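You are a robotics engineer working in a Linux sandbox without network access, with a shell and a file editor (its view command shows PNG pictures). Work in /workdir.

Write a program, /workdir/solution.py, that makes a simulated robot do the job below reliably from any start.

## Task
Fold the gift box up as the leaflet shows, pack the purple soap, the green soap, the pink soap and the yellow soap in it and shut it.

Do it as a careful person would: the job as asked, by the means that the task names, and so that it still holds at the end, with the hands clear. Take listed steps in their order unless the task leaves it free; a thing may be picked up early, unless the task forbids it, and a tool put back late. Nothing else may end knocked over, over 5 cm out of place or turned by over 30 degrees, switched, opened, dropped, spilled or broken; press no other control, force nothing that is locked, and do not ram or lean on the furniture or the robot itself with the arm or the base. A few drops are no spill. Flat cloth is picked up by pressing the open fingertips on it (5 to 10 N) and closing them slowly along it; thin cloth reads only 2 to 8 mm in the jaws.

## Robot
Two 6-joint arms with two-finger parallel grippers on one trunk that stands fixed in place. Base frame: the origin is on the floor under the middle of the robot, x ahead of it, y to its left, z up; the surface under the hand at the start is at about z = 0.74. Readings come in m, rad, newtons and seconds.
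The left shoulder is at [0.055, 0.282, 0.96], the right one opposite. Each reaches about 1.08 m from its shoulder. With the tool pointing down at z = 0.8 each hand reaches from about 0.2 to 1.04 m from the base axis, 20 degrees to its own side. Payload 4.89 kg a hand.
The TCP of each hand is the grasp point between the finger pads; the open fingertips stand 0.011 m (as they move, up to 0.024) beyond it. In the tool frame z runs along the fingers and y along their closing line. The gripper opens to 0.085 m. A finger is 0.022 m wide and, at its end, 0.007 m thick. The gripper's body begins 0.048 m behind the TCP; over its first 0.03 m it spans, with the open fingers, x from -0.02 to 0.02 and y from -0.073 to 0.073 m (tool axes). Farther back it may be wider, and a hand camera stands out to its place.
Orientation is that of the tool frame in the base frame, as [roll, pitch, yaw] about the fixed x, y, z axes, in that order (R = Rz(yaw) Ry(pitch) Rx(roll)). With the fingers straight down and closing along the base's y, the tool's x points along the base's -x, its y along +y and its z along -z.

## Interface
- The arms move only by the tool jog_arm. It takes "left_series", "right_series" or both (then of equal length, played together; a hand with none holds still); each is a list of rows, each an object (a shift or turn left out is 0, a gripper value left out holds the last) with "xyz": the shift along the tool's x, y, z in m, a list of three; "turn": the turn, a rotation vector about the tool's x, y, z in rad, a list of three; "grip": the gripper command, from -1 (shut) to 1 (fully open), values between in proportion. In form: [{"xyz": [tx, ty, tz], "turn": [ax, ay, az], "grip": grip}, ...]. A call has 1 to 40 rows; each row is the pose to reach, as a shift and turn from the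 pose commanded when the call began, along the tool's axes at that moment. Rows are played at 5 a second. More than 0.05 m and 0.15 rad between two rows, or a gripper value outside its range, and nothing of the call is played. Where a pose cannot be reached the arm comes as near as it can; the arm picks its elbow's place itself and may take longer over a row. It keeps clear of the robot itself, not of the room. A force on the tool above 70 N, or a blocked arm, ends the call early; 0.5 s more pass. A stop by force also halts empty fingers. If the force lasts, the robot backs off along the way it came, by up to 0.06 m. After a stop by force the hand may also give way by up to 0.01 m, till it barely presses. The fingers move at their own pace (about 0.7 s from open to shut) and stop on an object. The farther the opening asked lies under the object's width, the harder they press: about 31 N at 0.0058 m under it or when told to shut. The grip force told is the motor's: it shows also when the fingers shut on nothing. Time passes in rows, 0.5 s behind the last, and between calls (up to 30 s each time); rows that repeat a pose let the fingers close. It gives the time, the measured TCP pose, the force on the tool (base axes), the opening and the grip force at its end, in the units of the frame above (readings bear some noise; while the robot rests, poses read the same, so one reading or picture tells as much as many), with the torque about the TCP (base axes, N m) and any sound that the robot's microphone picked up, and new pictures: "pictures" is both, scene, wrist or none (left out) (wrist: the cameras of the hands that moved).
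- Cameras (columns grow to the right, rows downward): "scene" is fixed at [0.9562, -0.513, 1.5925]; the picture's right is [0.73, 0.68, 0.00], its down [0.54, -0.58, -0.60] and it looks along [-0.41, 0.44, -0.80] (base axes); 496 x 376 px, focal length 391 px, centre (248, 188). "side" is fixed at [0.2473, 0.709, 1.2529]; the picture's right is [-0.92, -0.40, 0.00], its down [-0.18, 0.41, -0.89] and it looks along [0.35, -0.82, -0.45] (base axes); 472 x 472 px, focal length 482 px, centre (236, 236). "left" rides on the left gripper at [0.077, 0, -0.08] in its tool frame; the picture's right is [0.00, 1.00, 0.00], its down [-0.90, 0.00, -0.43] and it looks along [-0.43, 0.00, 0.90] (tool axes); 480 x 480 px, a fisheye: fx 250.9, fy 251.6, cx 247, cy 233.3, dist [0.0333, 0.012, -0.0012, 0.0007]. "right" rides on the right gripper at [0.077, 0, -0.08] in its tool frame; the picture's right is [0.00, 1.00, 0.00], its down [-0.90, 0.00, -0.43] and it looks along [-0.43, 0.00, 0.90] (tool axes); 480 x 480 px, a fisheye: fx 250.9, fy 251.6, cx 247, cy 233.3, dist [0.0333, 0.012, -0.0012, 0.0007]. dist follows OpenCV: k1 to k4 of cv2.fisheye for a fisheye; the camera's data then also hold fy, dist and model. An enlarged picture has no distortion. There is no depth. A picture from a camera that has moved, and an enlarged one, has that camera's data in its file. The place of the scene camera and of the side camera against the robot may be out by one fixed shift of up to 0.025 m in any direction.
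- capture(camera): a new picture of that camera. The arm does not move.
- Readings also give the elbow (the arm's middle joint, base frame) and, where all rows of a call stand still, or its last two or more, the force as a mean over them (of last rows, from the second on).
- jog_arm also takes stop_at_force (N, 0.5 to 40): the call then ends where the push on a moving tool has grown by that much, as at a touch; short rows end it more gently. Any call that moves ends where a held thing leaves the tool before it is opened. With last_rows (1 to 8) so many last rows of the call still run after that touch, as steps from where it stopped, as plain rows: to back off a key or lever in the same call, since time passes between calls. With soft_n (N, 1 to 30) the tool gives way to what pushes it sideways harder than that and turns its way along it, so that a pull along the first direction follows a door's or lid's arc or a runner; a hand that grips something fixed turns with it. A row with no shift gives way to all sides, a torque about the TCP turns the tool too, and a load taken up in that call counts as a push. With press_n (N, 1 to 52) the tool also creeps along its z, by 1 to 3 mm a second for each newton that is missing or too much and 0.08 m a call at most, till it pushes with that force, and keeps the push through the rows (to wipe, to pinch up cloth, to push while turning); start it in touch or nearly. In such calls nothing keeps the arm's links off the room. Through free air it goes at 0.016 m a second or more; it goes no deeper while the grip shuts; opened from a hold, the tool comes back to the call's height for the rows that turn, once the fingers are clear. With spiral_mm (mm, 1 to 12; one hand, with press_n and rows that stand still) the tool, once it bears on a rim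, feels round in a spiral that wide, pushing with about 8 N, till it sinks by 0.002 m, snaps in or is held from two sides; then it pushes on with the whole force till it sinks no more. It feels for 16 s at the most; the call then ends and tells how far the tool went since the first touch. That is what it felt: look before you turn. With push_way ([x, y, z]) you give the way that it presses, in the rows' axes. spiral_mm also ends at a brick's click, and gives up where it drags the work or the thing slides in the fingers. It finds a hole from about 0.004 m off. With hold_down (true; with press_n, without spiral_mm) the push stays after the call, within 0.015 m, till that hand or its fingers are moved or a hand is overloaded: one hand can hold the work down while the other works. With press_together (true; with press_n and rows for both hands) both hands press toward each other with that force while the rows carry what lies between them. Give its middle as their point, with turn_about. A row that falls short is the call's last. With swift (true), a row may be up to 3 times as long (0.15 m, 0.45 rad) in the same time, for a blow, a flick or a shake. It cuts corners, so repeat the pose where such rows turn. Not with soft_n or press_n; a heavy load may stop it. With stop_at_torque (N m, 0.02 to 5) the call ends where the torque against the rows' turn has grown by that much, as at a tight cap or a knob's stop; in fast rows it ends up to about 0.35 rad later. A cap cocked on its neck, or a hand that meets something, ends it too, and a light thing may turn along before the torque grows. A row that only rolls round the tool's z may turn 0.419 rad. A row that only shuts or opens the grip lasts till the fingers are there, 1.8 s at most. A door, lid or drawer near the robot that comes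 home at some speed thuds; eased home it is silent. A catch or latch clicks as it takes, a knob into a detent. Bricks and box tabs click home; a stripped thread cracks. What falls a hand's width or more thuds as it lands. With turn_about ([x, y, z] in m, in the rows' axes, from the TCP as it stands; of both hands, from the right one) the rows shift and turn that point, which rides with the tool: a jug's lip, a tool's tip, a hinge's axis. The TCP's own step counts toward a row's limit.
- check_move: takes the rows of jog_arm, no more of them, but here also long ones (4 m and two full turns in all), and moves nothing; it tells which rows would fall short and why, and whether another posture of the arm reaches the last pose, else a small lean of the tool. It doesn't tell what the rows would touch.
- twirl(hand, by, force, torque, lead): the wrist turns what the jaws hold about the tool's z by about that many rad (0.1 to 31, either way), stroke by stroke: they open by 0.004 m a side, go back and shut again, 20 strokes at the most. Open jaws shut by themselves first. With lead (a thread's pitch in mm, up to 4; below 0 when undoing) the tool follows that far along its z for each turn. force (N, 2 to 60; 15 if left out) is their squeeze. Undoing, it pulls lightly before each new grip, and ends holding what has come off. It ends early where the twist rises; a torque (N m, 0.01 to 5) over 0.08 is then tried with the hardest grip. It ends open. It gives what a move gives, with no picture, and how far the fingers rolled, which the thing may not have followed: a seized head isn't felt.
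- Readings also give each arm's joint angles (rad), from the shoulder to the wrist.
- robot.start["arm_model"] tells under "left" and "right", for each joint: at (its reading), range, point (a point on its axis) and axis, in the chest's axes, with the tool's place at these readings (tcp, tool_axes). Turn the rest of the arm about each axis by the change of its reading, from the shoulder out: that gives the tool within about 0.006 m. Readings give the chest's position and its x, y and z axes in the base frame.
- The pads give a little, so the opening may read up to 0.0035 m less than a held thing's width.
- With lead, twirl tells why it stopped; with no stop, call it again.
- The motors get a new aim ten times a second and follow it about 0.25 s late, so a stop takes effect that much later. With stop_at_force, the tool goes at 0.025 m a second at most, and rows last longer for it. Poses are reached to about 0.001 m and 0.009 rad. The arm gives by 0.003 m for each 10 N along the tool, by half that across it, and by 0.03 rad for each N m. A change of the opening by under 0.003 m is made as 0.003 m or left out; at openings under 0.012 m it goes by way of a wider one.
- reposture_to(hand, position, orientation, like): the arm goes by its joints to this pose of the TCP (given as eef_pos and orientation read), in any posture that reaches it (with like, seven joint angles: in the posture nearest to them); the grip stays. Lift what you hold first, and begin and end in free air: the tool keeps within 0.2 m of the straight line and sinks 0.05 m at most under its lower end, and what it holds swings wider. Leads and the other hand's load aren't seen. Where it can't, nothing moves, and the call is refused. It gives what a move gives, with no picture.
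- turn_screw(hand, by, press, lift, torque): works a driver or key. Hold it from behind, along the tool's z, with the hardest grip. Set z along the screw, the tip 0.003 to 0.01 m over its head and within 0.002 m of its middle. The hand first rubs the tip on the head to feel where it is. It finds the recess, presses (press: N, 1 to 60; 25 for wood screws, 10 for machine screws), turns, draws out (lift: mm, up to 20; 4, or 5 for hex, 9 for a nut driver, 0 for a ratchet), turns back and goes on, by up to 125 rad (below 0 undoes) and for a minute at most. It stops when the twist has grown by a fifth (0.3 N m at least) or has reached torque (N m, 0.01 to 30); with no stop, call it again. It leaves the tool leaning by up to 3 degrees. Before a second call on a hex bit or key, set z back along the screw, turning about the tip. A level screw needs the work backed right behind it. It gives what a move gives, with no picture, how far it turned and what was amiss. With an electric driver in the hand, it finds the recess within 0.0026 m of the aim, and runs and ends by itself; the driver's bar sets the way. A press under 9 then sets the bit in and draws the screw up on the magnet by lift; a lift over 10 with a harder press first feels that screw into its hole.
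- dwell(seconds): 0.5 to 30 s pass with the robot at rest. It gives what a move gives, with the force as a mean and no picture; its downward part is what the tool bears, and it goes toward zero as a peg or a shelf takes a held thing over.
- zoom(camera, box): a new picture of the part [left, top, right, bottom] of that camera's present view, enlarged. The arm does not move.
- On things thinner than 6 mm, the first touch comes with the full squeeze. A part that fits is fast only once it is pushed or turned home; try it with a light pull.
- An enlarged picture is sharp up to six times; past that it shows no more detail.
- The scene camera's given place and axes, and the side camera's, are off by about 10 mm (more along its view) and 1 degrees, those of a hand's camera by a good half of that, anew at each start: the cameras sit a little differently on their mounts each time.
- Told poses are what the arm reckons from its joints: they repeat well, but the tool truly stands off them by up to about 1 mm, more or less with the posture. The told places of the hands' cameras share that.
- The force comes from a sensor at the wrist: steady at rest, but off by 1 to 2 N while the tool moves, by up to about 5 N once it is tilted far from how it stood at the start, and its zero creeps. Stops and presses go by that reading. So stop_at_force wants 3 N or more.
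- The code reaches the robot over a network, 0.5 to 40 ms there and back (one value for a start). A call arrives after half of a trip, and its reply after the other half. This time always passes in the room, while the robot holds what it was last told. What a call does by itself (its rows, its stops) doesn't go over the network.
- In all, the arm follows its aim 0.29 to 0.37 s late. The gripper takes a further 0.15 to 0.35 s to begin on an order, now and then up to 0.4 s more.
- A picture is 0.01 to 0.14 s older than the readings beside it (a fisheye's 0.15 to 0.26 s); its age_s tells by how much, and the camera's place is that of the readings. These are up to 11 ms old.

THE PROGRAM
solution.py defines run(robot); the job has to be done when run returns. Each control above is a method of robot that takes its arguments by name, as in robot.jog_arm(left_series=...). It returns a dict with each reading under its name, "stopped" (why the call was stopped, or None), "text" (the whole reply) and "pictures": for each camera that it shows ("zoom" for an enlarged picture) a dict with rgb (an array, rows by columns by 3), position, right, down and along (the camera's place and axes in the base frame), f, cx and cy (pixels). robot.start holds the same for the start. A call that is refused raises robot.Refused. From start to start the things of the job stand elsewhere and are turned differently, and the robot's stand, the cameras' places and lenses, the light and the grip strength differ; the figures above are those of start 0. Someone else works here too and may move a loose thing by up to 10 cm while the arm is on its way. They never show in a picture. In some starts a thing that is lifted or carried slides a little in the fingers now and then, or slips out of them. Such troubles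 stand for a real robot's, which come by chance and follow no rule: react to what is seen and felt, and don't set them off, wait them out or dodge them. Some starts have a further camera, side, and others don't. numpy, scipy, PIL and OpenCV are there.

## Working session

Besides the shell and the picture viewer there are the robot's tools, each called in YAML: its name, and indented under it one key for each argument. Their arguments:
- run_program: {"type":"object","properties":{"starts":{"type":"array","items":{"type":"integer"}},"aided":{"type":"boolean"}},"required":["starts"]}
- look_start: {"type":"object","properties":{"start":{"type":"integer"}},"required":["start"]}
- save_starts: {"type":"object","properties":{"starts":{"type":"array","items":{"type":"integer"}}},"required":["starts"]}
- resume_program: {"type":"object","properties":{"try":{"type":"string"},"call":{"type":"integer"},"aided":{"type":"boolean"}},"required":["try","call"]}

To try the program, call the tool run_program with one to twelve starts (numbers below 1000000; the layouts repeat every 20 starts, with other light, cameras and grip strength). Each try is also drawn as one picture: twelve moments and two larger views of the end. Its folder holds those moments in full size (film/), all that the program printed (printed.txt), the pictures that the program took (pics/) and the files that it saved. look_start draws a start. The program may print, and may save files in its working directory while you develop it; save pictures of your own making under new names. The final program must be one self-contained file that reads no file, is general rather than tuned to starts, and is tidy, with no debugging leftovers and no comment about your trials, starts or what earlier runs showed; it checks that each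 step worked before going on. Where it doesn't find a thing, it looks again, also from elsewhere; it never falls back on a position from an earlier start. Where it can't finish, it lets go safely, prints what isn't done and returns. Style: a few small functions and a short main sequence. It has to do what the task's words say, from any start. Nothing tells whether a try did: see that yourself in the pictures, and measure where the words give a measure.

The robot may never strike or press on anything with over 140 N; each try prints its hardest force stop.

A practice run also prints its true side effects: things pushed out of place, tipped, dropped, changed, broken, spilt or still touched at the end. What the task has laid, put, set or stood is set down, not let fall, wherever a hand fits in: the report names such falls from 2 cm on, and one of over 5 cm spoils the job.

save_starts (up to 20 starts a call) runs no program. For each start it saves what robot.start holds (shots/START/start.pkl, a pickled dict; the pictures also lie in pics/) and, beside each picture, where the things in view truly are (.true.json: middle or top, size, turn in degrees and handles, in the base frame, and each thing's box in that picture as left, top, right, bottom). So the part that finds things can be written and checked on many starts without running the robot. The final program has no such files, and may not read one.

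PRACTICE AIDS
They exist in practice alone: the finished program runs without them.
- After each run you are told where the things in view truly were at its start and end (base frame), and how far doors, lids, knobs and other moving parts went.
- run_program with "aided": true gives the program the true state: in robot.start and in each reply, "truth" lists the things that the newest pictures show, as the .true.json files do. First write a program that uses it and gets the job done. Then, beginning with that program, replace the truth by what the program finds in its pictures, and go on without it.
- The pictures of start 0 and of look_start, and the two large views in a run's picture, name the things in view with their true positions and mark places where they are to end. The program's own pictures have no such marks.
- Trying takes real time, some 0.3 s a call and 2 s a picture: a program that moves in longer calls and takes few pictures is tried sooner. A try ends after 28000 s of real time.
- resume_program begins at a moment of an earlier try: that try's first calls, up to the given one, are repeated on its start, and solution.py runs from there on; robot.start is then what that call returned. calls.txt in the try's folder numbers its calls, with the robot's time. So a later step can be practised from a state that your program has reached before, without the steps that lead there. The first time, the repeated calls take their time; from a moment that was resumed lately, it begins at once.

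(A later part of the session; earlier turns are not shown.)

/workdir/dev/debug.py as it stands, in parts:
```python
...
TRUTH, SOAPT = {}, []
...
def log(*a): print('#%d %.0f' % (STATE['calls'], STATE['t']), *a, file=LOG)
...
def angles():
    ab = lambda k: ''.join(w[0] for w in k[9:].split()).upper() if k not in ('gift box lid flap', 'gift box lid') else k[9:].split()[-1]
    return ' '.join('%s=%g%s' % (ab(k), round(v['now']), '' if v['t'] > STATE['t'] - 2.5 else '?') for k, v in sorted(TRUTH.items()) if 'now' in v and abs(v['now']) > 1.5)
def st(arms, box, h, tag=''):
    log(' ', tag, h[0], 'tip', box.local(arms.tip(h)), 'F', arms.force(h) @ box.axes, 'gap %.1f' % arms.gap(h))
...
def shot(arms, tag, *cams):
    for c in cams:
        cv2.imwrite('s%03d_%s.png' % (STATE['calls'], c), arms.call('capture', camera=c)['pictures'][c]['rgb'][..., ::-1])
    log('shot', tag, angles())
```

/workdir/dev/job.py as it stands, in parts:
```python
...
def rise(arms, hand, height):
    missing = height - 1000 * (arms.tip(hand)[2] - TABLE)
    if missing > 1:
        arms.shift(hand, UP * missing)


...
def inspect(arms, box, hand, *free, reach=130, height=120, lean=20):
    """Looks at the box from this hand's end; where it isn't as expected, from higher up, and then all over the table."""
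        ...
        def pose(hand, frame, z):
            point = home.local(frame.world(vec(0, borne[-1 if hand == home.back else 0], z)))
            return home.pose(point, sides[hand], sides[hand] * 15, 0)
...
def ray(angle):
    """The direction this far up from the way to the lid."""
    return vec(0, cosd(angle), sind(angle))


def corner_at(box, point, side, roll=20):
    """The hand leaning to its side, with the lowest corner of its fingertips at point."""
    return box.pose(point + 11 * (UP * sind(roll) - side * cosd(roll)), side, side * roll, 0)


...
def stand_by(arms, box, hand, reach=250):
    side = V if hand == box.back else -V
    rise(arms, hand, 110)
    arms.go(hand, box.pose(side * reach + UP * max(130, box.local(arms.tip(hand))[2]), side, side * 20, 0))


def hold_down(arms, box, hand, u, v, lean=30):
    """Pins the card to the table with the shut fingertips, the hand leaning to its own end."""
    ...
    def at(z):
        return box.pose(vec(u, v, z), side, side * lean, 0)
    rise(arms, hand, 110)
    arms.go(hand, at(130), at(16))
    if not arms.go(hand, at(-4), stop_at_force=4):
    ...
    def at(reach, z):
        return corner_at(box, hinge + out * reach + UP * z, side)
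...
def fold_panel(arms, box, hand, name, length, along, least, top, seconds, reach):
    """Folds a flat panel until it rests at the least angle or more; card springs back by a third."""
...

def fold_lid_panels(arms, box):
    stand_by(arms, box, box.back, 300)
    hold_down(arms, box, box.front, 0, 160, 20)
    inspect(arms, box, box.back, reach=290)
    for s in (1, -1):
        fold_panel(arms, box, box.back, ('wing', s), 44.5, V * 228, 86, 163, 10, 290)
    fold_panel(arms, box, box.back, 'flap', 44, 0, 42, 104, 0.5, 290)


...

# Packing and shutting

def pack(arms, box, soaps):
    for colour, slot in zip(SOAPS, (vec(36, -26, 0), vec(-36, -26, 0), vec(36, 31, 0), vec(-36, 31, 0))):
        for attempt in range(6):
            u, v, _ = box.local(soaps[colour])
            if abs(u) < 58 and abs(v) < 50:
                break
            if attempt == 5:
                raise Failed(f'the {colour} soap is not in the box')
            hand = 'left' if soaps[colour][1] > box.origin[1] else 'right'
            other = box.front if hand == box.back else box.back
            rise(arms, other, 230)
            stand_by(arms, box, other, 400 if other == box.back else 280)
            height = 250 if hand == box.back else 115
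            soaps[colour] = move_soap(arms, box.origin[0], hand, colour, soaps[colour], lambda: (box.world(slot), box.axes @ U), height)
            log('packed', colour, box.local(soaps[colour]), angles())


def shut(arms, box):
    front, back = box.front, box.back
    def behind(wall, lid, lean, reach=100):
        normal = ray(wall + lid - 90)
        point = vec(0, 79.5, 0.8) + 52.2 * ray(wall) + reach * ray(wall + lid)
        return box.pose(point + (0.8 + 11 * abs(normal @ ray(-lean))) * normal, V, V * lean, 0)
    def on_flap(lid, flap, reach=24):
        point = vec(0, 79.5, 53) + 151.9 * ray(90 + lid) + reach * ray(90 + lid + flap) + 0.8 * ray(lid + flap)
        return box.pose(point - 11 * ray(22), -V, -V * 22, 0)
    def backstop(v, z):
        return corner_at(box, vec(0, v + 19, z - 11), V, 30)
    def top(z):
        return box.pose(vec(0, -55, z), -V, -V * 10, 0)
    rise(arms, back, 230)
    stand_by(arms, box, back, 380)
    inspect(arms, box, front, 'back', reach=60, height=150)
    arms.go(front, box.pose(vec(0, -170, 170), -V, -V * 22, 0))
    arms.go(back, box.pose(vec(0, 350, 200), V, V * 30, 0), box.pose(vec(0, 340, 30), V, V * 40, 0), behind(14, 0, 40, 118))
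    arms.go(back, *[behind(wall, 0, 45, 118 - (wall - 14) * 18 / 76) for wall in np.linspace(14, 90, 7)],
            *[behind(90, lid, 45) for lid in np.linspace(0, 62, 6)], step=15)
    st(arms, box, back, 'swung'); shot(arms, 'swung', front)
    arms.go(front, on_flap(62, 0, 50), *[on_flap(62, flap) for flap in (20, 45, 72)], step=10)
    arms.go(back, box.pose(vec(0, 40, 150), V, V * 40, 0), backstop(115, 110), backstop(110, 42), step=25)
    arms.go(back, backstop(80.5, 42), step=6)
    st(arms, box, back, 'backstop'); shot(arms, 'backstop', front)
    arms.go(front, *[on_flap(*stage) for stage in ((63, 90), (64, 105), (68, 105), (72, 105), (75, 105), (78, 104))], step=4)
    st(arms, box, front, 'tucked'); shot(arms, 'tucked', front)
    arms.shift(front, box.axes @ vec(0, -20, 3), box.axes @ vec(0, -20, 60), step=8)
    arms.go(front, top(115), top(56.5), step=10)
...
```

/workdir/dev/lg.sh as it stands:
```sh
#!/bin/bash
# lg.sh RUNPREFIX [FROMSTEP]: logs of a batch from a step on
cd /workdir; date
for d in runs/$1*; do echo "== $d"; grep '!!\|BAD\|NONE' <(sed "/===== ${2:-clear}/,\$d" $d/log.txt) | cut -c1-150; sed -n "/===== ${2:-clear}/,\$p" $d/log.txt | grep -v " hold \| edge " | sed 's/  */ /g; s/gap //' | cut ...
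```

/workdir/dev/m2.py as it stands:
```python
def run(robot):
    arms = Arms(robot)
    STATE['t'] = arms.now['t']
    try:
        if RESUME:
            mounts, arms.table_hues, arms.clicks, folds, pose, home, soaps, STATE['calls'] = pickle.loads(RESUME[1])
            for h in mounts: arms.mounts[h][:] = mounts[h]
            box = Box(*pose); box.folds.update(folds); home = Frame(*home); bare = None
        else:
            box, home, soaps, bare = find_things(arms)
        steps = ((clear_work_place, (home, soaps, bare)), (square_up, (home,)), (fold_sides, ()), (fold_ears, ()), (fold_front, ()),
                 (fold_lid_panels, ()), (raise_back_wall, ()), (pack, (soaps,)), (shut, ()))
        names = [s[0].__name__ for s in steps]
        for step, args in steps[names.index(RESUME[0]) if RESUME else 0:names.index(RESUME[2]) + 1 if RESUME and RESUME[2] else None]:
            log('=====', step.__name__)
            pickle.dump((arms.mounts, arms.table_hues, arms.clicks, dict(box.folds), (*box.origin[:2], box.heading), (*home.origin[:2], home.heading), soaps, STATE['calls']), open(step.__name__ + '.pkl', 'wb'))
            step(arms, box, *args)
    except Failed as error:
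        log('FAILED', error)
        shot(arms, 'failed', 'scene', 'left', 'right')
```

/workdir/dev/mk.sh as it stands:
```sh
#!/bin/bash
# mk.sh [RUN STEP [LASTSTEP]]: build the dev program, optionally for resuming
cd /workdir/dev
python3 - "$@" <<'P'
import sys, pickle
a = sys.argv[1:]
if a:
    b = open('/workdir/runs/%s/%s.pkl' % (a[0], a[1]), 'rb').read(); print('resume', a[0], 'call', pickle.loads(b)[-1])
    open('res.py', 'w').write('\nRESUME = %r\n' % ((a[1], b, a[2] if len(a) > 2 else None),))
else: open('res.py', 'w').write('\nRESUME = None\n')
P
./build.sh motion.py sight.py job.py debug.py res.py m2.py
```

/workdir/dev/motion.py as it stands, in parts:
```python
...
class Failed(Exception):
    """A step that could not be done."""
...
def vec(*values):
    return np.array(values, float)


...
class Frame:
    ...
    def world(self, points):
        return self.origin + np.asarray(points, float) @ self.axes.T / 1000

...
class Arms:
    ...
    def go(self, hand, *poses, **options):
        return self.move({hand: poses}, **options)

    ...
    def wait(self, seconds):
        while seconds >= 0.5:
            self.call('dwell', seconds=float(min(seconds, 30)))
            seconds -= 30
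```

View /workdir/dev/leaf.png

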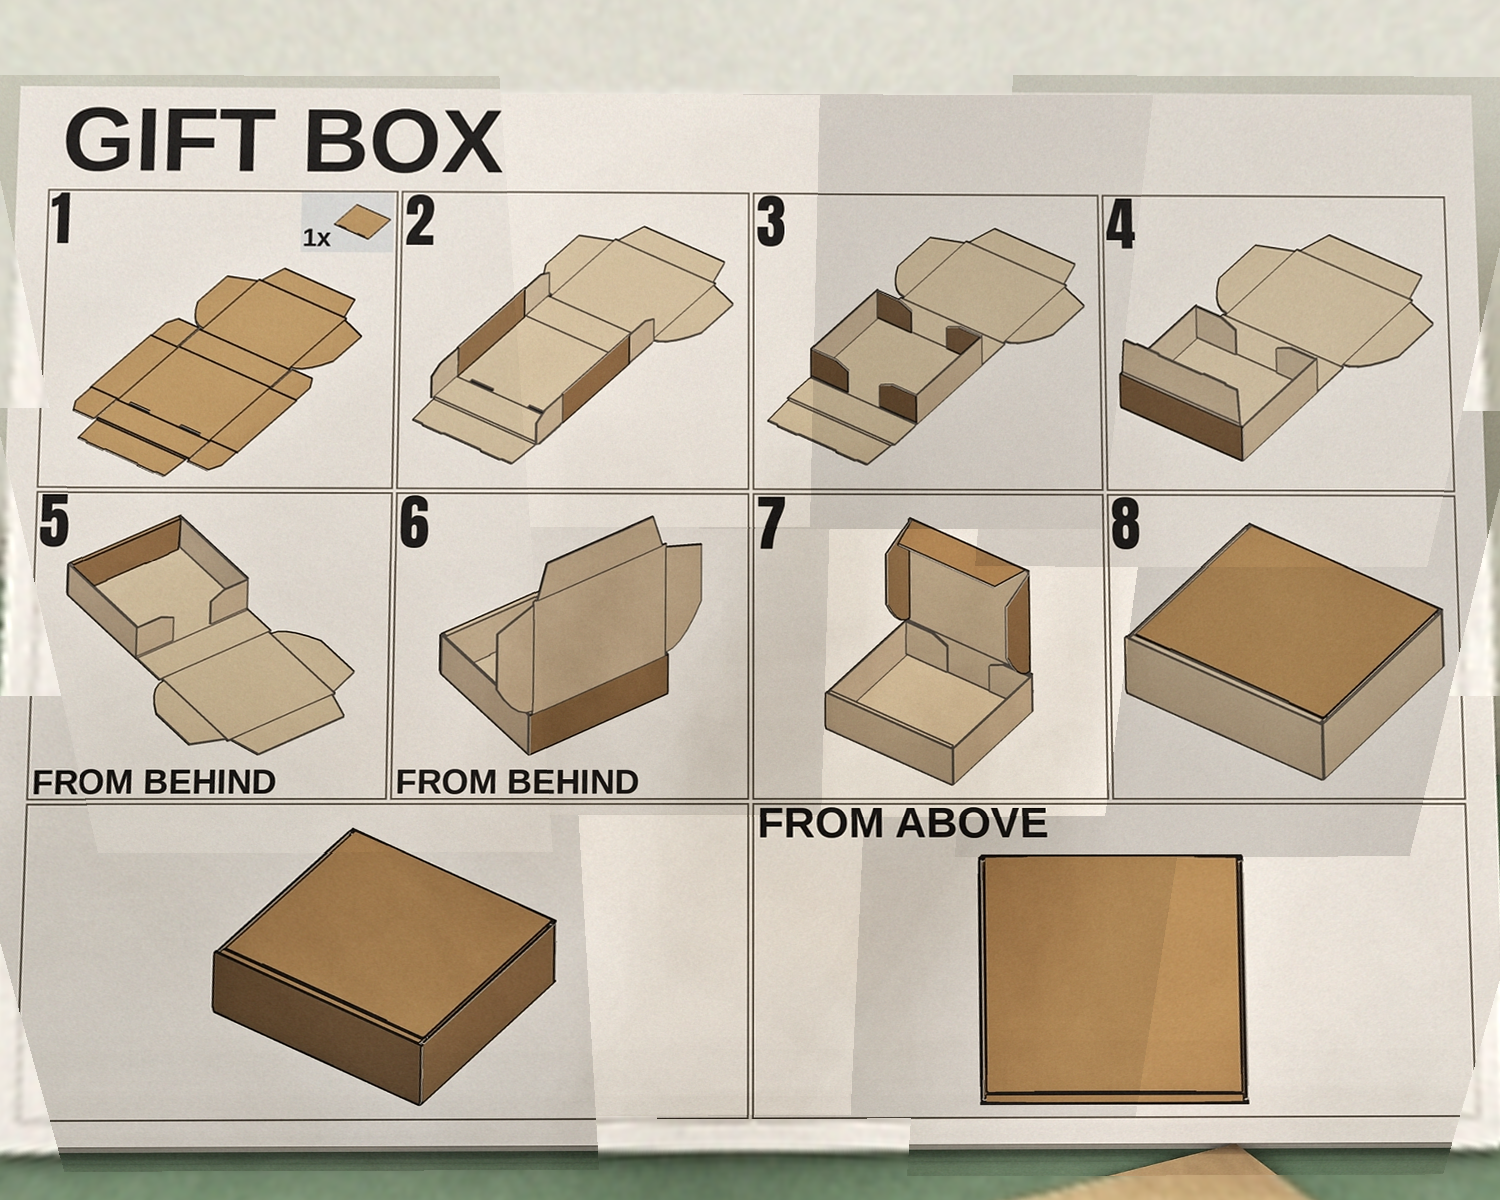

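```bash
cd /workdir; cp dev/job.py dev/job_035.py; python3 - <<'P'
j=open('dev/job.py').read()
a=j.index('def fold_lid_panels'); b=j.index('# Packing and shutting')
j=j[:a]+'''def behind_lid(box, wall, lid, reach):
    """The hand leaning far back, its fingertips on the outside of the lid, this far from the lid's crease."""
    normal = ray(wall + lid - 90)
    point = vec(0, 79.5, 0.8) + 52.2 * ray(wall) + reach * ray(wall + lid)
    return box.pose(point + (0.8 + 11 * abs(normal @ ray(-45))) * normal, V, V * 45, 0)


def swing_up_lid(arms, box):
    """Slips the fingertips under the raised flap and pushes the lid and the back wall upright."""
    def low(v, z):
        return corner_at(box, vec(0, v, z), V, 40)
    arms.go(box.back, low(370, 190), low(370, 20))
    arms.go(box.back, low(365, 3), low(326, 3), behind_lid(box, 12, 0, 158),
            *[behind_lid(box, wall, 0, max(100, 150 - wall)) for wall in np.linspace(24, 90, 8)], step=15)
    st(arms, box, box.back, 'upright')


def raise_back_wall(arms, box):
    """Creases the back wall; the lid's weight brings it most of the way down again."""
    stand_by(arms, box, box.back, 300)
    for _ in range(3):
        hold_down(arms, box, box.front, -35, -10, 28)
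        inspect(arms, box, box.back, reach=290)
        fold_panel(arms, box, box.back, 'flap', 44, 0, 33, 74, 0.5, 290)
        swing_up_lid(arms, box)
        shot(arms, 'upright', 'scene')
        arms.wait(3)
        arms.go(box.back, *[behind_lid(box, wall, 0, 110) for wall in np.linspace(90, 20, 6)], box.pose(vec(0, 370, 70), V, V * 40), step=25)
        stand_by(arms, box, box.back, 380)
        box.folds['back'] = 28
        inspect(arms, box, box.front, 'back', reach=60, height=150)
        if box.folds['back'] > 12:
            return
    raise Failed('the back wall does not come up')


def fold_lid_panels(arms, box):
    hold_down(arms, box, box.front, 0, 160, 20)
    shot(arms, 'pinned', 'scene', box.back)
    arms.wait(10)
    shot(arms, 'pinned', 'scene')
    box.folds['back'] = 0
    inspect(arms, box, box.back, reach=290)
    for s in (1, -1):
        fold_panel(arms, box, box.back, ('wing', s), 44.5, V * 228, 86, 163, 10, 290)
    fold_panel(arms, box, box.back, 'flap', 44, 0, 46, 104, 0.5, 290)
    stand_by(arms, box, box.back, 380)
    inspect(arms, box, box.front, 'back', reach=60, height=150)


'''+j[b:]
j=j.replace('''        return box.pose(vec(u, v, z), side, side * lean, 0)
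    rise(arms, hand, 110)
    arms.go(hand, at(130), at(16))''','''        return box.pose(vec(u, v, z) + side * max(z, 0) / 3, side, side * lean, 0)
    rise(arms, hand, 110)
    arms.go(hand, at(130), at(16))''')
j=j.replace("(vec(36, -26, 0), vec(-36, -26, 0), vec(36, 31, 0), vec(-36, 31, 0))","(vec(31, -34, 0), vec(-31, -34, 0), vec(31, 36, 0), vec(-31, 36, 0))")
j=j.replace("lambda: (box.world(slot), box.axes @ U), height)","lambda: (box.world(slot), box.axes @ (V if hand == box.back else -V)), height)")
a=j.index("    def behind(wall, lid, lean, reach=100):"); b=j.index("    def on_flap(")
j=j[:a]+j[b:]
a=j.index("    arms.go(back, box.pose(vec(0, 350, 200)"); b=j.index("    st(arms, box, back, 'swung')")
j=j[:a]+'''    swing_up_lid(arms, box)
    arms.go(back, *[behind_lid(box, 90, lid, 100) for lid in np.linspace(0, 62, 6)], step=15)
'''+j[b:]
open('dev/job.py','w').write(j)
m=open('dev/m2.py').read()
m=m.replace("(fold_lid_panels, ()), (raise_back_wall, ())","(raise_back_wall, ()), (fold_lid_panels, ())")
open('dev/m2.py','w').write(m)
d=open('dev/debug.py').read()
d=d.replace("    log('shot', tag, angles())","    log('shot', tag, angles(), 'tilt', TRUTH.get('gift box', {}).get('tilt'))")
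open('dev/debug.py','w').write(d)
P
cp runs/035_start4/fold_lid_panels.pkl runs/035_start4/raise_back_wall.pkl; dev/mk.sh 035_start4 raise_back_wall fold_lid_panels; grep -n "" runs/035_start4/calls.txt | sed -n '1,3p;270,278p'
```

```text
resume 035_start4 call 274
1:1 1.2 s jog_arm
2:2 2.2 s jog_arm
3:3 5.3 s jog_arm
270:270 457.1 s jog_arm
271:271 458.1 s jog_arm
272:272 461.1 s jog_arm
273:273 462.1 s dwell
274:274 462.1 s capture
275:275 463.4 s jog_arm
276:276 467.0 s jog_arm
277:277 468.4 s jog_arm
278:278 470.1 s jog_arm
```

resume_program:
  try: "035_start4"
  call: 274
  aided: true

```text
start 4: the program ran to its end; ended at 640 s after 92 calls; force stops 0; side effects: none; picture: runs/036_start4/film.png
truly, at the start (base frame, m): gift box middle [0.643, -0.042, 0.741], turned -142.0 degrees; soap middle [0.857, 0.291, 0.75], turned -169.0 degrees; gift box inside top [0.644, -0.043, 0.742], turned -142.0 degrees; soap middle [0.728, 0.287, 0.75], turned -118.0 degrees; soap middle [0.779, -0.384, 0.75], turned 108.0 degrees; soap middle [0.885, -0.234, 0.752], turned -137.0 degrees; gift box left front ear middle [0.665, 0.111, 0.741], turned to 0.0 degrees (shut 90.0, open 0.0); gift box right side middle [0.555, -0.111, 0.741], turned to -0.0 degrees (shut 90.0, open 0.0); gift box right back ear middle [0.62, -0.193, 0.741], turned to 0.0 degrees (shut 90.0, open 0.0); gift box inner wall middle [0.543, 0.085, 0.741], turned to -0.0 degrees (shut 90.0, open 0.0); gift box wall top middle [0.56, 0.064, 0.741], turned to -0.0 degrees (shut 90.0, open 0.0); gift box right front ear middle [0.489, -0.027, 0.741], turned to -0.0 degrees (shut 90.0, open 0.0); gift box front wall middle [0.578, 0.041, 0.741], turned to -0.0 degrees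 (shut 90.0, open 0.0); gift box right lid wing middle [0.693, -0.272, 0.741], turned to 0.0 degrees (shut 90.0, open 0.0); gift box back wall middle [0.709, -0.125, 0.741], turned to 0.0 degrees (shut 90.0, open 0.0); gift box left side middle [0.731, 0.028, 0.741], turned to 0.0 degrees (shut 90.0, open 0.0)
truly, at the end (base frame, m): gift box middle [0.646, 0.03, 0.741], turned -177.0 degrees; soap middle [0.857, 0.291, 0.75], turned -169.0 degrees; gift box inside top [0.646, 0.029, 0.742], turned -177.0 degrees; soap middle [0.653, 0.302, 0.75], turned -180.0 degrees; soap middle [0.758, -0.486, 0.75], turned -180.0 degrees; soap middle [0.658, -0.474, 0.75], turned 180.0 degrees; gift box wall top middle [0.642, 0.108, 0.793], turned to 89.6 degrees (shut 90.0, open 0.0); gift box lid flap middle [0.661, -0.231, 0.86], turned to 52.7 degrees (shut 90.0, open 0.0); gift box inner wall middle [0.642, 0.105, 0.767], turned to 89.6 degrees (shut 90.0, open 0.0); gift box front wall middle [0.642, 0.11, 0.767], turned to 89.5 degrees (shut 90.0, open 0.0); gift box right front ear middle [0.585, 0.104, 0.767], turned to 89.6 degrees (shut 90.0, open 0.0); gift box left front ear middle [0.699, 0.111, 0.767], turned to 89.6 degrees (shut 90.0, open 0.0); gift box right side middle [0.56, 0.026, 0.767], turned to 89.2 degrees (shut 90.0, open 0.0); gift box left side middle [0.733, 0.035, 0.767], turned to 89.2 degrees (shut 90.0, open 0.0); gift box right back ear middle [0.592, -0.051, 0.767], turned to 87.4 degrees (shut 90.0, open 0.0); gift box left back ear middle [0.709, -0.045, 0.767], turned to 87.2 degrees (shut 90.0, open 0.0)
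truly, parts that move: gift box left front ear turns from 90 (shut) to 0 (open) degrees: 0 at the start, 0 to 89.9 on the way, 89.6 at the end; gift box right side turns from 90 (shut) to 0 (open) degrees: -0 at the start, -0 to 89.2 on the way, 89.2 at the end; gift box right back ear turns from 90 (shut) to 0 (open) degrees: 0 at the start, 0 to 88 on the way, 87.4 at the end; gift box inner wall turns from 90 (shut) to 0 (open) degrees: -0 at the start, -0 to 126.6 on the way, 89.6 at the end; gift box wall top turns from 90 (shut) to 0 (open) degrees: -0 at the start, -0 to 89.9 on the way, 89.6 at the end; gift box right front ear turns from 90 (shut) to 0 (open) degrees: -0 at the start, -0 to 89.9 on the way, 89.6 at the end; gift box front wall turns from 90 (shut) to 0 (open) degrees: -0 at the start, -0 to 90.5 on the way, 89.5 at the end; gift box right lid wing turns from 90 (shut) to 0 (open) degrees: 0 at the start, 0 to 159.2 on the way, 95.3 at the end
```

```bash
cd /workdir; dev/lg.sh 036 raise_back_wall | sed 's/FW=90?* IW=[0-9]*?* LBE=[0-9]*?* LFE=[0-9]*?*//'
```

```text
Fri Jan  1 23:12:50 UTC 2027
== runs/036_start4
#274 462 ===== raise_back_wall
#281 470 v00 ok n220 m0.17 x20 (644 29 -86.7) err [1. 0.5] 0.3 |  LS=89 RBE=88 RFE=90 RS=89 WT=90
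#290 486 v01 ok n200 m0.21 x1 (645 30 -86.7) err [1.3 0.7] 0.1 flap=28 |  LS=89 flap=26 RBE=88? RFE=90 RS=89 WT=90
#292 492 over 74 r tip [-10.2 309.2 26.9] F [0.3 2. 0.7] 0.0
#298 501 v02 ok n189 m0.19 x1 (645 30 -86.7) err [1. 0.7] 0.1 flap=43 |  LS=89 flap=41 RBE=88? RFE=90 RS=89 WT=90
#300 510 upright r tip [ -1.2 87.9 151.4] F [ 0.9 -0.6 -0.2] 0.0
#301 510 shot upright  LS=89 lid=20 flap=41 RBE=88? RFE=90 RS=89? WT=90 tilt 0
#309 523 v03 ok n182 m0.35 x35 (645 32 -86.5) err [ 1.1 -0.8] 0.3 back=36 | BW=29?  LS=89 lid=20? flap=41 RBE=88 RFE=90 RS=89 WT=90
#309 523 ===== fold_lid_panels
#314 529 shot pinned BW=23  LS=89 flap=41 RBE=87 RFE=90? RS=89 WT=90? tilt 24
#316 540 shot pinned BW=23  LS=89 flap=41 RBE=87 RFE=90? RS=89 WT=90? tilt 24
#319 543 v04 ok n157 m0.26 x0 (645 30 -86.6) err [ 0.8 -5.6] 0.1 tilt 24 | BW=23  LS=89 flap=41 RBE=87 RFE=90? RS=89 WT=90?
#328 557 v05 ok n170 m0.44 x0 (644 29 -86.2) err [ 1.9 -6. ] 0.3 tilt 24 (wing,1)=26 | BW=23  LS=89 flap=41 RBE=87 RFE=90? RLW=26 RS=89 WT=90?
#330 564 over 163 r tip [ 59.6 217.8 15.1] F [0.1 0.3 2.5] 0.0
#336 581 v06 ok n145 m0.32 x1 (644 29 -86.3) err [ 1.3 -6.1] 0.1 tilt 24 (wing,1)=96 | BW=23  LS=89 flap=41 RBE=87 RFE=90? RLW=95 RS=89 WT=90?
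#345 595 v07 ok n160 m0.30 x0 (645 29 -86.6) err [ 1.4 -5.7] 0.1 tilt 24 (wing,-1)=28 | BW=23  LLW=27 LS=89 flap=41 RBE=87 RFE=90? RLW=95 RS=89
#347 602 over 163 r tip [-60.2 218. 15. ] F [-1. -1.4 2.2] 0.0
#353 619 v08 ok n155 m0.45 x0 (644 29 -86.4) err [ 2.1 -6. ] 0.2 tilt 24 (wing,-1)=98 | BW=23  LLW=96 LS=89 flap=41 RBE=87 RFE=90? RLW=95 RS=89
#355 626 over 104 r tip [-10.6 289.8 27.1] F [-0.6 2.5 0.2] 0.0
#361 634 v09 ok n130 m0.45 x1 (645 29 -86.4) err [ 1.8 -5.7] 0.2 tilt 24 flap=55 | BW=23  LLW=96 LS=89 flap=53 RBE=87 RFE=90? RLW=95 RS=89 WT=9
#366 640 v10 ok n158 m0.33 x70 (645 31 -86.6) err [ 0.7 -1.4] 0.1 back=29 | BW=25?  LLW=96? LS=89 lid=4? flap=53 RBE=87 RFE=90 RLW=95? RS=89 WT=9
```

```bash
cd /workdir; python3 - <<'P'
j=open('dev/job.py').read()
j=j.replace('''        shot(arms, 'upright', 'scene')
        arms.wait(3)
''','''        arms.go(box.back, behind_lid(box, 90, 0, 20), step=20)
        shot(arms, 'upright', 'scene', box.back)
        arms.wait(3)
''')
j=j.replace('''    shot(arms, 'pinned', 'scene', box.back)
    arms.wait(10)
    shot(arms, 'pinned', 'scene')
''','')
j=j.replace('''    stand_by(arms, box, box.back, 380)
    inspect(arms, box, box.front, 'back', reach=60, height=150)


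''','''    stand_by(arms, box, box.back, 380)
    box.folds['back'] = 25
    inspect(arms, box, box.front, 'back', reach=60, height=150)


''')
open('dev/job.py','w').write(j)
P
dev/mk.sh
```

```text
(no output)
```

run_program:
  starts: [0,1,2,3,13,16]
  aided: true

```text
start 0: the program ran to its end; ended at 400 s after 226 calls; force stops 1, the hardest at 72 N; side effects: gift box is still touched; gift box inner is still touched; picture: runs/037_start0/film.png
truly, at the start (base frame, m): gift box middle [0.705, 0.029, 0.741], turned 169.0 degrees; soap middle [0.741, 0.244, 0.751], turned -89.0 degrees; gift box inside top [0.705, 0.028, 0.742], turned 169.0 degrees; soap middle [0.641, 0.303, 0.75], turned 74.0 degrees; soap middle [0.685, -0.409, 0.75], turned -104.0 degrees; soap middle [0.524, -0.423, 0.75], turned 95.0 degrees; gift box lid flap middle [0.647, -0.271, 0.741], turned to 0.0 degrees (shut 90.0, open 0.0); gift box lid middle [0.666, -0.175, 0.741], turned to 0.0 degrees (shut 90.0, open 0.0); gift box right lid wing middle [0.564, -0.159, 0.741], turned to 0.0 degrees (shut 90.0, open 0.0); gift box left lid wing middle [0.766, -0.198, 0.741], turned to 0.0 degrees (shut 90.0, open 0.0); gift box right front ear middle [0.615, 0.155, 0.741], turned to -0.0 degrees (shut 90.0, open 0.0); gift box back wall middle [0.685, -0.074, 0.741], turned to 0.0 degrees (shut 90.0, open 0.0); gift box inner wall middle [0.736, 0.189, 0.741], turned to -0.0 degrees (shut 90.0, open 0.0); gift box right back ear middle [0.575, -0.053, 0.741], turned to 0.0 degrees (shut 90.0, open 0.0); gift box wall top middle [0.73, 0.161, 0.741], turned to -0.0 degrees (shut 90.0, open 0.0); gift box front wall middle [0.725, 0.133, 0.741], turned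 to -0.0 degrees (shut 90.0, open 0.0)
truly, at the end (base frame, m): gift box middle [0.592, 0.028, 0.741], turned -180.0 degrees; soap middle [0.708, 0.374, 0.75], turned 0.0 degrees; gift box inside top [0.592, 0.027, 0.742], turned -180.0 degrees; soap middle [0.57, 0.334, 0.75], turned 2.0 degrees; soap middle [0.685, -0.409, 0.75], turned -104.0 degrees; soap middle [0.524, -0.423, 0.75], turned 95.0 degrees; gift box inner wall middle [0.591, 0.157, 0.766], turned to 101.9 degrees (shut 90.0, open 0.0); gift box wall top middle [0.591, 0.162, 0.741], turned to 4.3 degrees (shut 90.0, open 0.0); gift box left back ear middle [0.653, -0.05, 0.769], turned to 88.8 degrees (shut 90.0, open 0.0); gift box back wall middle [0.592, -0.078, 0.741], turned to 0.0 degrees (shut 90.0, open 0.0); gift box right back ear middle [0.531, -0.051, 0.769], turned to 88.0 degrees (shut 90.0, open 0.0); gift box front wall middle [0.592, 0.134, 0.741], turned to -0.0 degrees (shut 90.0, open 0.0); gift box left front ear middle [0.651, 0.107, 0.769], turned to 86.8 degrees (shut 90.0, open 0.0); gift box right front ear middle [0.532, 0.106, 0.769], turned to 88.4 degrees (shut 90.0, open 0.0); gift box left side middle [0.68, 0.028, 0.767], turned to 84.6 degrees (shut 90.0, open 0.0); gift box right side middle [0.503, 0.028, 0.767], turned to 84.9 degrees (shut 90.0, open 0.0)
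truly, parts that move: gift box lid flap turns from 90 (shut) to 0 (open) degrees: 0 at the start, 0 to 0 on the way, 0 at the end; gift box lid turns from 90 (shut) to 0 (open) degrees: 0 at the start, 0 to 0 on the way, 0 at the end; gift box right lid wing turns from 90 (shut) to 0 (open) degrees: 0 at the start, 0 to 0.1 on the way, 0.1 at the end; gift box left lid wing turns from 90 (shut) to 0 (open) degrees: 0 at the start, 0 to 0.1 on the way, 0.1 at the end; gift box right front ear turns from 90 (shut) to 0 (open) degrees: -0 at the start, -7.9 to 151.6 on the way, 88.4 at the end; gift box back wall turns from 90 (shut) to 0 (open) degrees: 0 at the start, -0.1 to 0 on the way, 0 at the end; gift box inner wall turns from 90 (shut) to 0 (open) degrees: -0 at the start, -0 to 106.7 on the way, 101.9 at the end; gift box right back ear turns from 90 (shut) to 0 (open) degrees: 0 at the start, -7.9 to 151.1 on the way, 88 at the end

start 1: the program ran to its end; ended at 484 s after 262 calls; force stops 0; side effects: none; picture: runs/037_start1/film.png
truly, at the start (base frame, m): gift box middle [0.516, 0.111, 0.741], turned 150.0 degrees; soap middle [0.635, 0.443, 0.75], turned -146.0 degrees; gift box inside top [0.516, 0.11, 0.742], turned 150.0 degrees; soap middle [0.54, 0.403, 0.75], turned 40.0 degrees; soap middle [0.457, -0.368, 0.75], turned 91.0 degrees; soap middle [0.696, -0.231, 0.75], turned -153.0 degrees; gift box inner wall middle [0.597, 0.251, 0.741], turned to -0.0 degrees (shut 90.0, open 0.0); gift box right front ear middle [0.472, 0.258, 0.741], turned to -0.0 degrees (shut 90.0, open 0.0); gift box wall top middle [0.583, 0.227, 0.741], turned to -0.0 degrees (shut 90.0, open 0.0); gift box front wall middle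 [0.569, 0.202, 0.741], turned to -0.0 degrees (shut 90.0, open 0.0); gift box left lid wing middle [0.501, -0.124, 0.741], turned to 0.0 degrees (shut 90.0, open 0.0); gift box left back ear middle [0.561, -0.036, 0.741], turned to 0.0 degrees (shut 90.0, open 0.0); gift box right side middle [0.419, 0.166, 0.741], turned to -0.0 degrees (shut 90.0, open 0.0); gift box left front ear middle [0.666, 0.148, 0.741], turned to -0.0 degrees (shut 90.0, open 0.0); gift box lid middle [0.413, -0.07, 0.741], turned to 0.0 degrees (shut 90.0, open 0.0); gift box left side middle [0.614, 0.055, 0.741], turned to -0.0 degrees (shut 90.0, open 0.0)
truly, at the end (base frame, m): gift box middle [0.503, 0.104, 0.741], turned -175.0 degrees; soap middle [0.635, 0.443, 0.75], turned -146.0 degrees; gift box inside top [0.503, 0.103, 0.742], turned -175.0 degrees; soap middle [0.54, 0.403, 0.75], turned 40.0 degrees; soap middle [0.547, -0.39, 0.75], turned 180.0 degrees; soap middle [0.696, -0.231, 0.75], turned -153.0 degrees; gift box lid flap middle [0.528, -0.201, 0.741], turned to 0.0 degrees (shut 90.0, open 0.0); gift box inner wall middle [0.495, 0.193, 0.798], turned to 76.0 degrees (shut 90.0, open 0.0); gift box lid middle [0.52, -0.103, 0.741], turned to 0.0 degrees (shut 90.0, open 0.0); gift box right lid wing middle [0.418, -0.115, 0.741], turned to 0.1 degrees (shut 90.0, open 0.0); gift box wall top middle [0.494, 0.216, 0.784], turned to 25.9 degrees (shut 90.0, open 0.0); gift box left front ear middle [0.556, 0.187, 0.769], turned to 88.4 degrees (shut 90.0, open 0.0); gift box front wall middle [0.495, 0.199, 0.762], turned to 52.0 degrees (shut 90.0, open 0.0); gift box right front ear middle [0.438, 0.177, 0.769], turned to 88.3 degrees (shut 90.0, open 0.0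); gift box left lid wing middle [0.623, -0.098, 0.741], turned to 0.2 degrees (shut 90.0, open 0.0); gift box left side middle [0.591, 0.111, 0.767], turned to 84.6 degrees (shut 90.0, open 0.0)
truly, parts that move: gift box inner wall turns from 90 (shut) to 0 (open) degrees: -0 at the start, -0 to 130.8 on the way, 76 at the end; gift box right front ear turns from 90 (shut) to 0 (open) degrees: -0 at the start, -8.4 to 151.2 on the way, 88.3 at the end; gift box wall top turns from 90 (shut) to 0 (open) degrees: -0 at the start, -0 to 51.3 on the way, 25.9 at the end; gift box front wall turns from 90 (shut) to 0 (open) degrees: -0 at the start, -0 to 90.6 on the way, 52 at the end; gift box left lid wing turns from 90 (shut) to 0 (open) degrees: 0 at the start, 0 to 0.2 on the way, 0.2 at the end; gift box left back ear turns from 90 (shut) to 0 (open) degrees: 0 at the start, -6.3 to 151.9 on the way, 88.1 at the end; gift box right side turns from 90 (shut) to 0 (open) degrees: -0 at the start, -0 to 141.8 on the way, 85.2 at the end; gift box left front ear turns from 90 (shut) to 0 (open) degrees: -0 at the start, -6.4 to 153.2 on the way, 88.4 at the end

start 2: the program ran to its end; ended at 780 s after 424 calls; force stops 0; side effects: none; picture: runs/037_start2/film.png
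truly, at the start (base frame, m): gift box middle [0.687, 0.162, 0.741], turned -166.0 degrees; soap middle [0.845, 0.423, 0.75], turned 66.0 degrees; gift box inside top [0.687, 0.161, 0.742], turned -166.0 degrees; soap middle [0.913, 0.336, 0.75], turned 170.0 degrees; soap middle [0.797, -0.396, 0.75], turned -19.0 degrees; soap middle [0.747, -0.23, 0.75], turned -63.0 degrees; gift box lid flap middle [0.762, -0.134, 0.741], turned to 0.0 degrees (shut 90.0, open 0.0); gift box right lid wing middle [0.639, -0.068, 0.741], turned to 0.0 degrees (shut 90.0, open 0.0); gift box lid middle [0.738, -0.04, 0.741], turned to 0.0 degrees (shut 90.0, open 0.0); gift box right front ear middle [0.553, 0.238, 0.741], turned to -0.0 degrees (shut 90.0, open 0.0); gift box wall top middle [0.654, 0.292, 0.741], turned to -0.0 degrees (shut 90.0, open 0.0); gift box front wall middle [0.661, 0.264, 0.741], turned to -0.0 degrees (shut 90.0, open 0.0); gift box right side middle [0.578, 0.134, 0.741], turned to -0.0 degrees (shut 90.0, open 0.0); gift box left lid wing middle [0.839, -0.018, 0.741], turned to 0.0 degrees (shut 90.0, open 0.0); gift box inner wall middle [0.648, 0.319, 0.741], turned to -0.0 degrees (shut 90.0, open 0.0); gift box right back ear middle [0.604, 0.033, 0.741], turned to 0.0 degrees (shut 90.0, open 0.0)
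truly, at the end (base frame, m): gift box middle [0.694, 0.033, 0.741], turned -178.0 degrees; soap middle [0.661, 0.062, 0.752], turned -88.0 degrees; gift box inside top [0.694, 0.032, 0.742], turned -178.0 degrees; soap middle [0.722, 0.065, 0.752], turned 92.0 degrees; soap middle [0.663, -0.003, 0.752], turned 92.0 degrees; soap middle [0.725, -0.001, 0.752], turned 92.0 degrees; gift box wall top middle [0.691, 0.111, 0.793], turned to 90.5 degrees (shut 90.0, open 0.0); gift box lid flap middle [0.691, 0.104, 0.772], turned to 87.9 degrees (shut 90.0, open 0.0); gift box front wall middle [0.691, 0.113, 0.767], turned to 89.5 degrees (shut 90.0, open 0.0); gift box inner wall middle [0.691, 0.108, 0.767], turned to 88.7 degrees (shut 90.0, open 0.0); gift box right front ear middle [0.634, 0.109, 0.767], turned to 89.6 degrees (shut 90.0, open 0.0); gift box left front ear middle [0.748, 0.113, 0.767], turned to 89.6 degrees (shut 90.0, open 0.0); gift box lid middle [0.694, 0.028, 0.793], turned to 91.9 degrees (shut 90.0, open 0.0); gift box right lid wing middle [0.613, 0.029, 0.773], turned to 95.9 degrees (shut 90.0, open 0.0); gift box left lid wing middle [0.774, 0.034, 0.773], turned to 95.5 degrees (shut 90.0, open 0.0); gift box right side middle [0.607, 0.03, 0.767], turned to 89.2 degrees (shut 90.0, open 0.0)
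truly, parts that move: gift box lid flap turns from 90 (shut) to 0 (open) degrees: 0 at the start, 0 to 100.8 on the way, 87.9 at the end; gift box right lid wing turns from 90 (shut) to 0 (open) degrees: 0 at the start, 0 to 161.6 on the way, 95.9 at the end; gift box lid turns from 90 (shut) to 0 (open) degrees: 0 at the start, 0 to 91.9 on the way, 91.9 at the end; gift box right front ear turns from 90 (shut) to 0 (open) degrees: -0 at the start, -7.7 to 151.9 on the way, 89.6 at the end; gift box wall top turns from 90 (shut) to 0 (open) degrees: -0 at the start, -0 to 90.8 on the way, 90.5 at the end; gift box front wall turns from 90 (shut) to 0 (open) degrees: -0 at the start, -0 to 90.5 on the way, 89.5 at the end; gift box right side turns from 90 (shut) to 0 (open) degrees: -0 at the start, -0 to 141.5 on the way, 89.2 at the end; gift box left lid wing turns from 90 (shut) to 0 (open) degrees: 0 at the start, 0 to 160.8 on the way, 95.5 at the end

start 3: the program ran to its end; ended at 654 s after 388 calls; force stops 0; side effects: none; picture: runs/037_start3/film.png
truly, at the start (base frame, m): gift box middle [0.588, 0.044, 0.741], turned 147.0 degrees; soap middle [0.5, 0.293, 0.75], turned 121.0 degrees; gift box inside top [0.588, 0.043, 0.742], turned 147.0 degrees; soap middle [0.624, 0.39, 0.75], turned 126.0 degrees; soap middle [0.608, -0.473, 0.75], turned 128.0 degrees; soap middle [0.678, -0.387, 0.75], turned 98.0 degrees; gift box right front ear middle [0.552, 0.194, 0.741], turned to -0.0 degrees (shut 90.0, open 0.0); gift box left lid wing middle [0.561, -0.189, 0.741], turned to 0.0 degrees (shut 90.0, open 0.0); gift box front wall middle [0.645, 0.133, 0.741], turned to -0.0 degrees (shut 90.0, open 0.0); gift box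 wall top middle [0.661, 0.157, 0.741], turned to -0.0 degrees (shut 90.0, open 0.0); gift box right side middle [0.494, 0.105, 0.741], turned to 0.0 degrees (shut 90.0, open 0.0); gift box inner wall middle [0.676, 0.181, 0.741], turned to -0.0 degrees (shut 90.0, open 0.0); gift box lid flap middle [0.423, -0.213, 0.741], turned to 0.0 degrees (shut 90.0, open 0.0); gift box lid middle [0.476, -0.131, 0.741], turned to -0.0 degrees (shut 90.0, open 0.0); gift box left back ear middle [0.626, -0.105, 0.741], turned to 0.0 degrees (shut 90.0, open 0.0); gift box left front ear middle [0.74, 0.073, 0.741], turned to -0.0 degrees (shut 90.0, open 0.0)
truly, at the end (base frame, m): gift box middle [0.546, 0.302, 0.753], turned -179.0 degrees; soap middle [0.534, 0.371, 0.75], turned -179.0 degrees; gift box inside top [0.546, 0.301, 0.754], turned -179.0 degrees; soap middle [0.624, 0.389, 0.75], turned 126.0 degrees; soap middle [0.608, -0.473, 0.75], turned 128.0 degrees; soap middle [0.708, -0.478, 0.75], turned -180.0 degrees; gift box wall top middle [0.544, 0.371, 0.817], turned to 90.0 degrees (shut 90.0, open 0.0); gift box front wall middle [0.544, 0.377, 0.792], turned to 89.5 degrees (shut 90.0, open 0.0); gift box inner wall middle [0.544, 0.372, 0.791], turned to 89.2 degrees (shut 90.0, open 0.0); gift box right front ear middle [0.487, 0.373, 0.791], turned to 89.6 degrees (shut 90.0, open 0.0); gift box left front ear middle [0.601, 0.376, 0.791], turned to 89.6 degrees (shut 90.0, open 0.0); gift box right side middle [0.459, 0.296, 0.779], turned to 89.2 degrees (shut 90.0, open 0.0); gift box left side middle [0.632, 0.3, 0.779], turned to 89.2 degrees (shut 90.0, open 0.0); gift box right back ear middle [0.489, 0.219, 0.767], turned to 86.0 degrees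 (shut 90.0, open 0.0); gift box left back ear middle [0.606, 0.222, 0.767], turned to 87.8 degrees (shut 90.0, open 0.0); gift box back wall middle [0.548, 0.199, 0.749], turned to 27.1 degrees (shut 90.0, open 0.0)
truly, parts that move: gift box right front ear turns from 90 (shut) to 0 (open) degrees: -0 at the start, -8.9 to 150.4 on the way, 89.6 at the end; gift box left lid wing turns from 90 (shut) to 0 (open) degrees: 0 at the start, 0 to 158.9 on the way, 94.9 at the end; gift box front wall turns from 90 (shut) to 0 (open) degrees: -0 at the start, -0 to 90.5 on the way, 89.5 at the end; gift box wall top turns from 90 (shut) to 0 (open) degrees: -0 at the start, -0.8 to 90.2 on the way, 90 at the end; gift box right side turns from 90 (shut) to 0 (open) degrees: 0 at the start, 0 to 142 on the way, 89.2 at the end; gift box inner wall turns from 90 (shut) to 0 (open) degrees: -0 at the start, -0 to 126.7 on the way, 89.2 at the end; gift box lid flap turns from 90 (shut) to 0 (open) degrees: 0 at the start, 0 to 100.7 on the way, 52.3 at the end; gift box lid turns from 90 (shut) to 0 (open) degrees: -0 at the start, -0 to 17 on the way, 1.5 at the end

start 13: the program ran to its end; ended at 447 s after 261 calls; force stops 1, the hardest at 70 N; side effects: none; picture: runs/037_start13/film.png
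truly, at the start (base frame, m): gift box middle [0.53, 0.02, 0.741], turned 54.0 degrees; soap middle [0.52, 0.468, 0.75], turned -168.0 degrees; gift box inside top [0.529, 0.021, 0.742], turned 54.0 degrees; soap middle [0.717, 0.227, 0.75], turned -18.0 degrees; soap middle [0.469, -0.269, 0.75], turned -96.0 degrees; soap middle [0.691, -0.404, 0.75], turned 127.0 degrees; gift box right back ear middle [0.51, 0.172, 0.741], turned to 0.0 degrees (shut 90.0, open 0.0); gift box right side middle [0.596, 0.111, 0.741], turned to -0.0 degrees (shut 90.0, open 0.0); gift box right lid wing middle [0.419, 0.228, 0.741], turned to 0.0 degrees (shut 90.0, open 0.0); gift box back wall middle [0.444, 0.082, 0.741], turned to -0.0 degrees (shut 90.0, open 0.0); gift box lid middle [0.362, 0.142, 0.741], turned to -0.0 degrees (shut 90.0, open 0.0); gift box right front ear middle [0.682, 0.048, 0.741], turned to -0.0 degrees (shut 90.0, open 0.0); gift box left front ear middle [0.551, -0.133, 0.741], turned to -0.0 degrees (shut 90.0, open 0.0); gift box front wall middle [0.616, -0.042, 0.741], turned to -0.0 degrees (shut 90.0, open 0.0); gift box left back ear middle [0.379, -0.009, 0.741], turned to 0.0 degrees (shut 90.0, open 0.0); gift box inner wall middle [0.661, -0.075, 0.741], turned to -0.0 degrees (shut 90.0, open 0.0)
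truly, at the end (base frame, m): gift box middle [0.501, -0.041, 0.741], turned -1.0 degrees; soap middle [0.52, 0.468, 0.75], turned -168.0 degrees; gift box inside top [0.501, -0.039, 0.742], turned -1.0 degrees; soap middle [0.717, 0.227, 0.75], turned -18.0 degrees; soap middle [0.542, -0.323, 0.75], turned 180.0 degrees; soap middle [0.691, -0.404, 0.75], turned 127.0 degrees; gift box inner wall middle [0.499, -0.127, 0.794], turned to 71.7 degrees (shut 90.0, open 0.0); gift box wall top middle [0.499, -0.152, 0.784], turned to 39.9 degrees (shut 90.0, open 0.0); gift box front wall middle [0.499, -0.136, 0.762], turned to 52.0 degrees (shut 90.0, open 0.0); gift box right front ear middle [0.559, -0.12, 0.769], turned to 87.4 degrees (shut 90.0, open 0.0); gift box left front ear middle [0.44, -0.118, 0.769], turned to 88.1 degrees (shut 90.0, open 0.0); gift box lid flap middle [0.505, 0.265, 0.741], turned to 0.1 degrees (shut 90.0, open 0.0); gift box lid middle [0.503, 0.167, 0.741], turned to 0.0 degrees (shut 90.0, open 0.0); gift box left lid wing middle [0.401, 0.172, 0.741], turned to 0.1 degrees (shut 90.0, open 0.0); gift box right lid wing middle [0.606, 0.169, 0.741], turned to 0.1 degrees (shut 90.0, open 0.0); gift box right side middle [0.589, -0.042, 0.767], turned to 84.7 degrees (shut 90.0, open 0.0)
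truly, parts that move: gift box right back ear turns from 90 (shut) to 0 (open) degrees: 0 at the start, -4.3 to 150.8 on the way, 87.8 at the end; gift box right side turns from 90 (shut) to 0 (open) degrees: -0 at the start, -0 to 139.7 on the way, 84.7 at the end; gift box right lid wing turns from 90 (shut) to 0 (open) degrees: 0 at the start, 0 to 0.1 on the way, 0.1 at the end; gift box back wall turns from 90 (shut) to 0 (open) degrees: -0 at the start, -2.7 to 0.5 on the way, -0 at the end; gift box lid turns from 90 (shut) to 0 (open) degrees: -0 at the start, -0 to 0.1 on the way, 0 at the end; gift box right front ear turns from 90 (shut) to 0 (open) degrees: -0 at the start, -4.4 to 150.2 on the way, 87.4 at the end; gift box left front ear turns from 90 (shut) to 0 (open) degrees: -0 at the start, -7.9 to 153.2 on the way, 88.1 at the end; gift box front wall turns from 90 (shut) to 0 (open) degrees: -0 at the start, -0 to 90.5 on the way, 52 at the end

start 16: the program ran to its end; ended at 438 s after 255 calls; force stops 0; side effects: none; picture: runs/037_start16/film.png
truly, at the start (base frame, m): gift box middle [0.737, -0.055, 0.741], turned 4.0 degrees; soap middle [0.558, 0.41, 0.75], turned 168.0 degrees; gift box inside top [0.737, -0.053, 0.742], turned 4.0 degrees; soap middle [0.758, 0.335, 0.75], turned -174.0 degrees; soap middle [0.869, -0.374, 0.75], turned 76.0 degrees; soap middle [0.718, -0.386, 0.75], turned 155.0 degrees; gift box left front ear middle [0.632, -0.168, 0.741], turned to -0.0 degrees (shut 90.0, open 0.0); gift box inner wall middle [0.748, -0.216, 0.741], turned to -0.0 degrees (shut 90.0, open 0.0); gift box wall top middle [0.746, -0.188, 0.741], turned to -0.0 degrees (shut 90.0, open 0.0);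 gift box front wall middle [0.744, -0.16, 0.741], turned to -0.0 degrees (shut 90.0, open 0.0); gift box left side middle [0.625, -0.062, 0.741], turned to -0.0 degrees (shut 90.0, open 0.0); gift box left lid wing middle [0.62, 0.149, 0.741], turned to 0.0 degrees (shut 90.0, open 0.0); gift box left back ear middle [0.618, 0.043, 0.741], turned to 0.0 degrees (shut 90.0, open 0.0); gift box right front ear middle [0.855, -0.153, 0.741], turned to -0.0 degrees (shut 90.0, open 0.0); gift box lid middle [0.723, 0.153, 0.741], turned to 0.0 degrees (shut 90.0, open 0.0); gift box lid flap middle [0.716, 0.25, 0.741], turned to 0.0 degrees (shut 90.0, open 0.0)
truly, at the end (base frame, m): gift box middle [0.646, -0.037, 0.741], turned -1.0 degrees; soap middle [0.558, 0.41, 0.75], turned 168.0 degrees; gift box inside top [0.646, -0.036, 0.742], turned -1.0 degrees; soap middle [0.763, 0.406, 0.75], turned -180.0 degrees; soap middle [0.869, -0.374, 0.75], turned 76.0 degrees; soap middle [0.718, -0.386, 0.75], turned 155.0 degrees; gift box wall top middle [0.645, -0.114, 0.793], turned to 88.8 degrees (shut 90.0, open 0.0); gift box front wall middle [0.645, -0.117, 0.767], turned to 89.5 degrees (shut 90.0, open 0.0); gift box inner wall middle [0.645, -0.111, 0.767], turned to 90.4 degrees (shut 90.0, open 0.0); gift box left front ear middle [0.588, -0.113, 0.767], turned to 89.6 degrees (shut 90.0, open 0.0); gift box right front ear middle [0.702, -0.115, 0.767], turned to 89.6 degrees (shut 90.0, open 0.0); gift box lid flap middle [0.65, 0.269, 0.741], turned to 0.0 degrees (shut 90.0, open 0.0); gift box lid middle [0.649, 0.171, 0.741], turned to 0.0 degrees (shut 90.0, open 0.0); gift box left lid wing middle [0.546, 0.176, 0.741], turned to 0.1 degrees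 (shut 90.0, open 0.0); gift box right lid wing middle [0.752, 0.173, 0.741], turned to 0.1 degrees (shut 90.0, open 0.0); gift box left side middle [0.56, -0.036, 0.767], turned to 89.2 degrees (shut 90.0, open 0.0)
truly, parts that move: gift box left front ear turns from 90 (shut) to 0 (open) degrees: -0 at the start, -6.1 to 152.3 on the way, 89.6 at the end; gift box inner wall turns from 90 (shut) to 0 (open) degrees: -0 at the start, -0 to 133.4 on the way, 90.4 at the end; gift box wall top turns from 90 (shut) to 0 (open) degrees: -0 at the start, -0.7 to 90.2 on the way, 88.8 at the end; gift box front wall turns from 90 (shut) to 0 (open) degrees: -0 at the start, -0 to 90.6 on the way, 89.5 at the end; gift box left side turns from 90 (shut) to 0 (open) degrees: -0 at the start, -0 to 140.6 on the way, 89.2 at the end; gift box left lid wing turns from 90 (shut) to 0 (open) degrees: 0 at the start, 0 to 0.1 on the way, 0.1 at the end; gift box left back ear turns from 90 (shut) to 0 (open) degrees: 0 at the start, -6.1 to 153.1 on the way, 89 at the end; gift box right front ear turns from 90 (shut) to 0 (open) degrees: -0 at the start, -7 to 149.5 on the way, 89.6 at the end
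```

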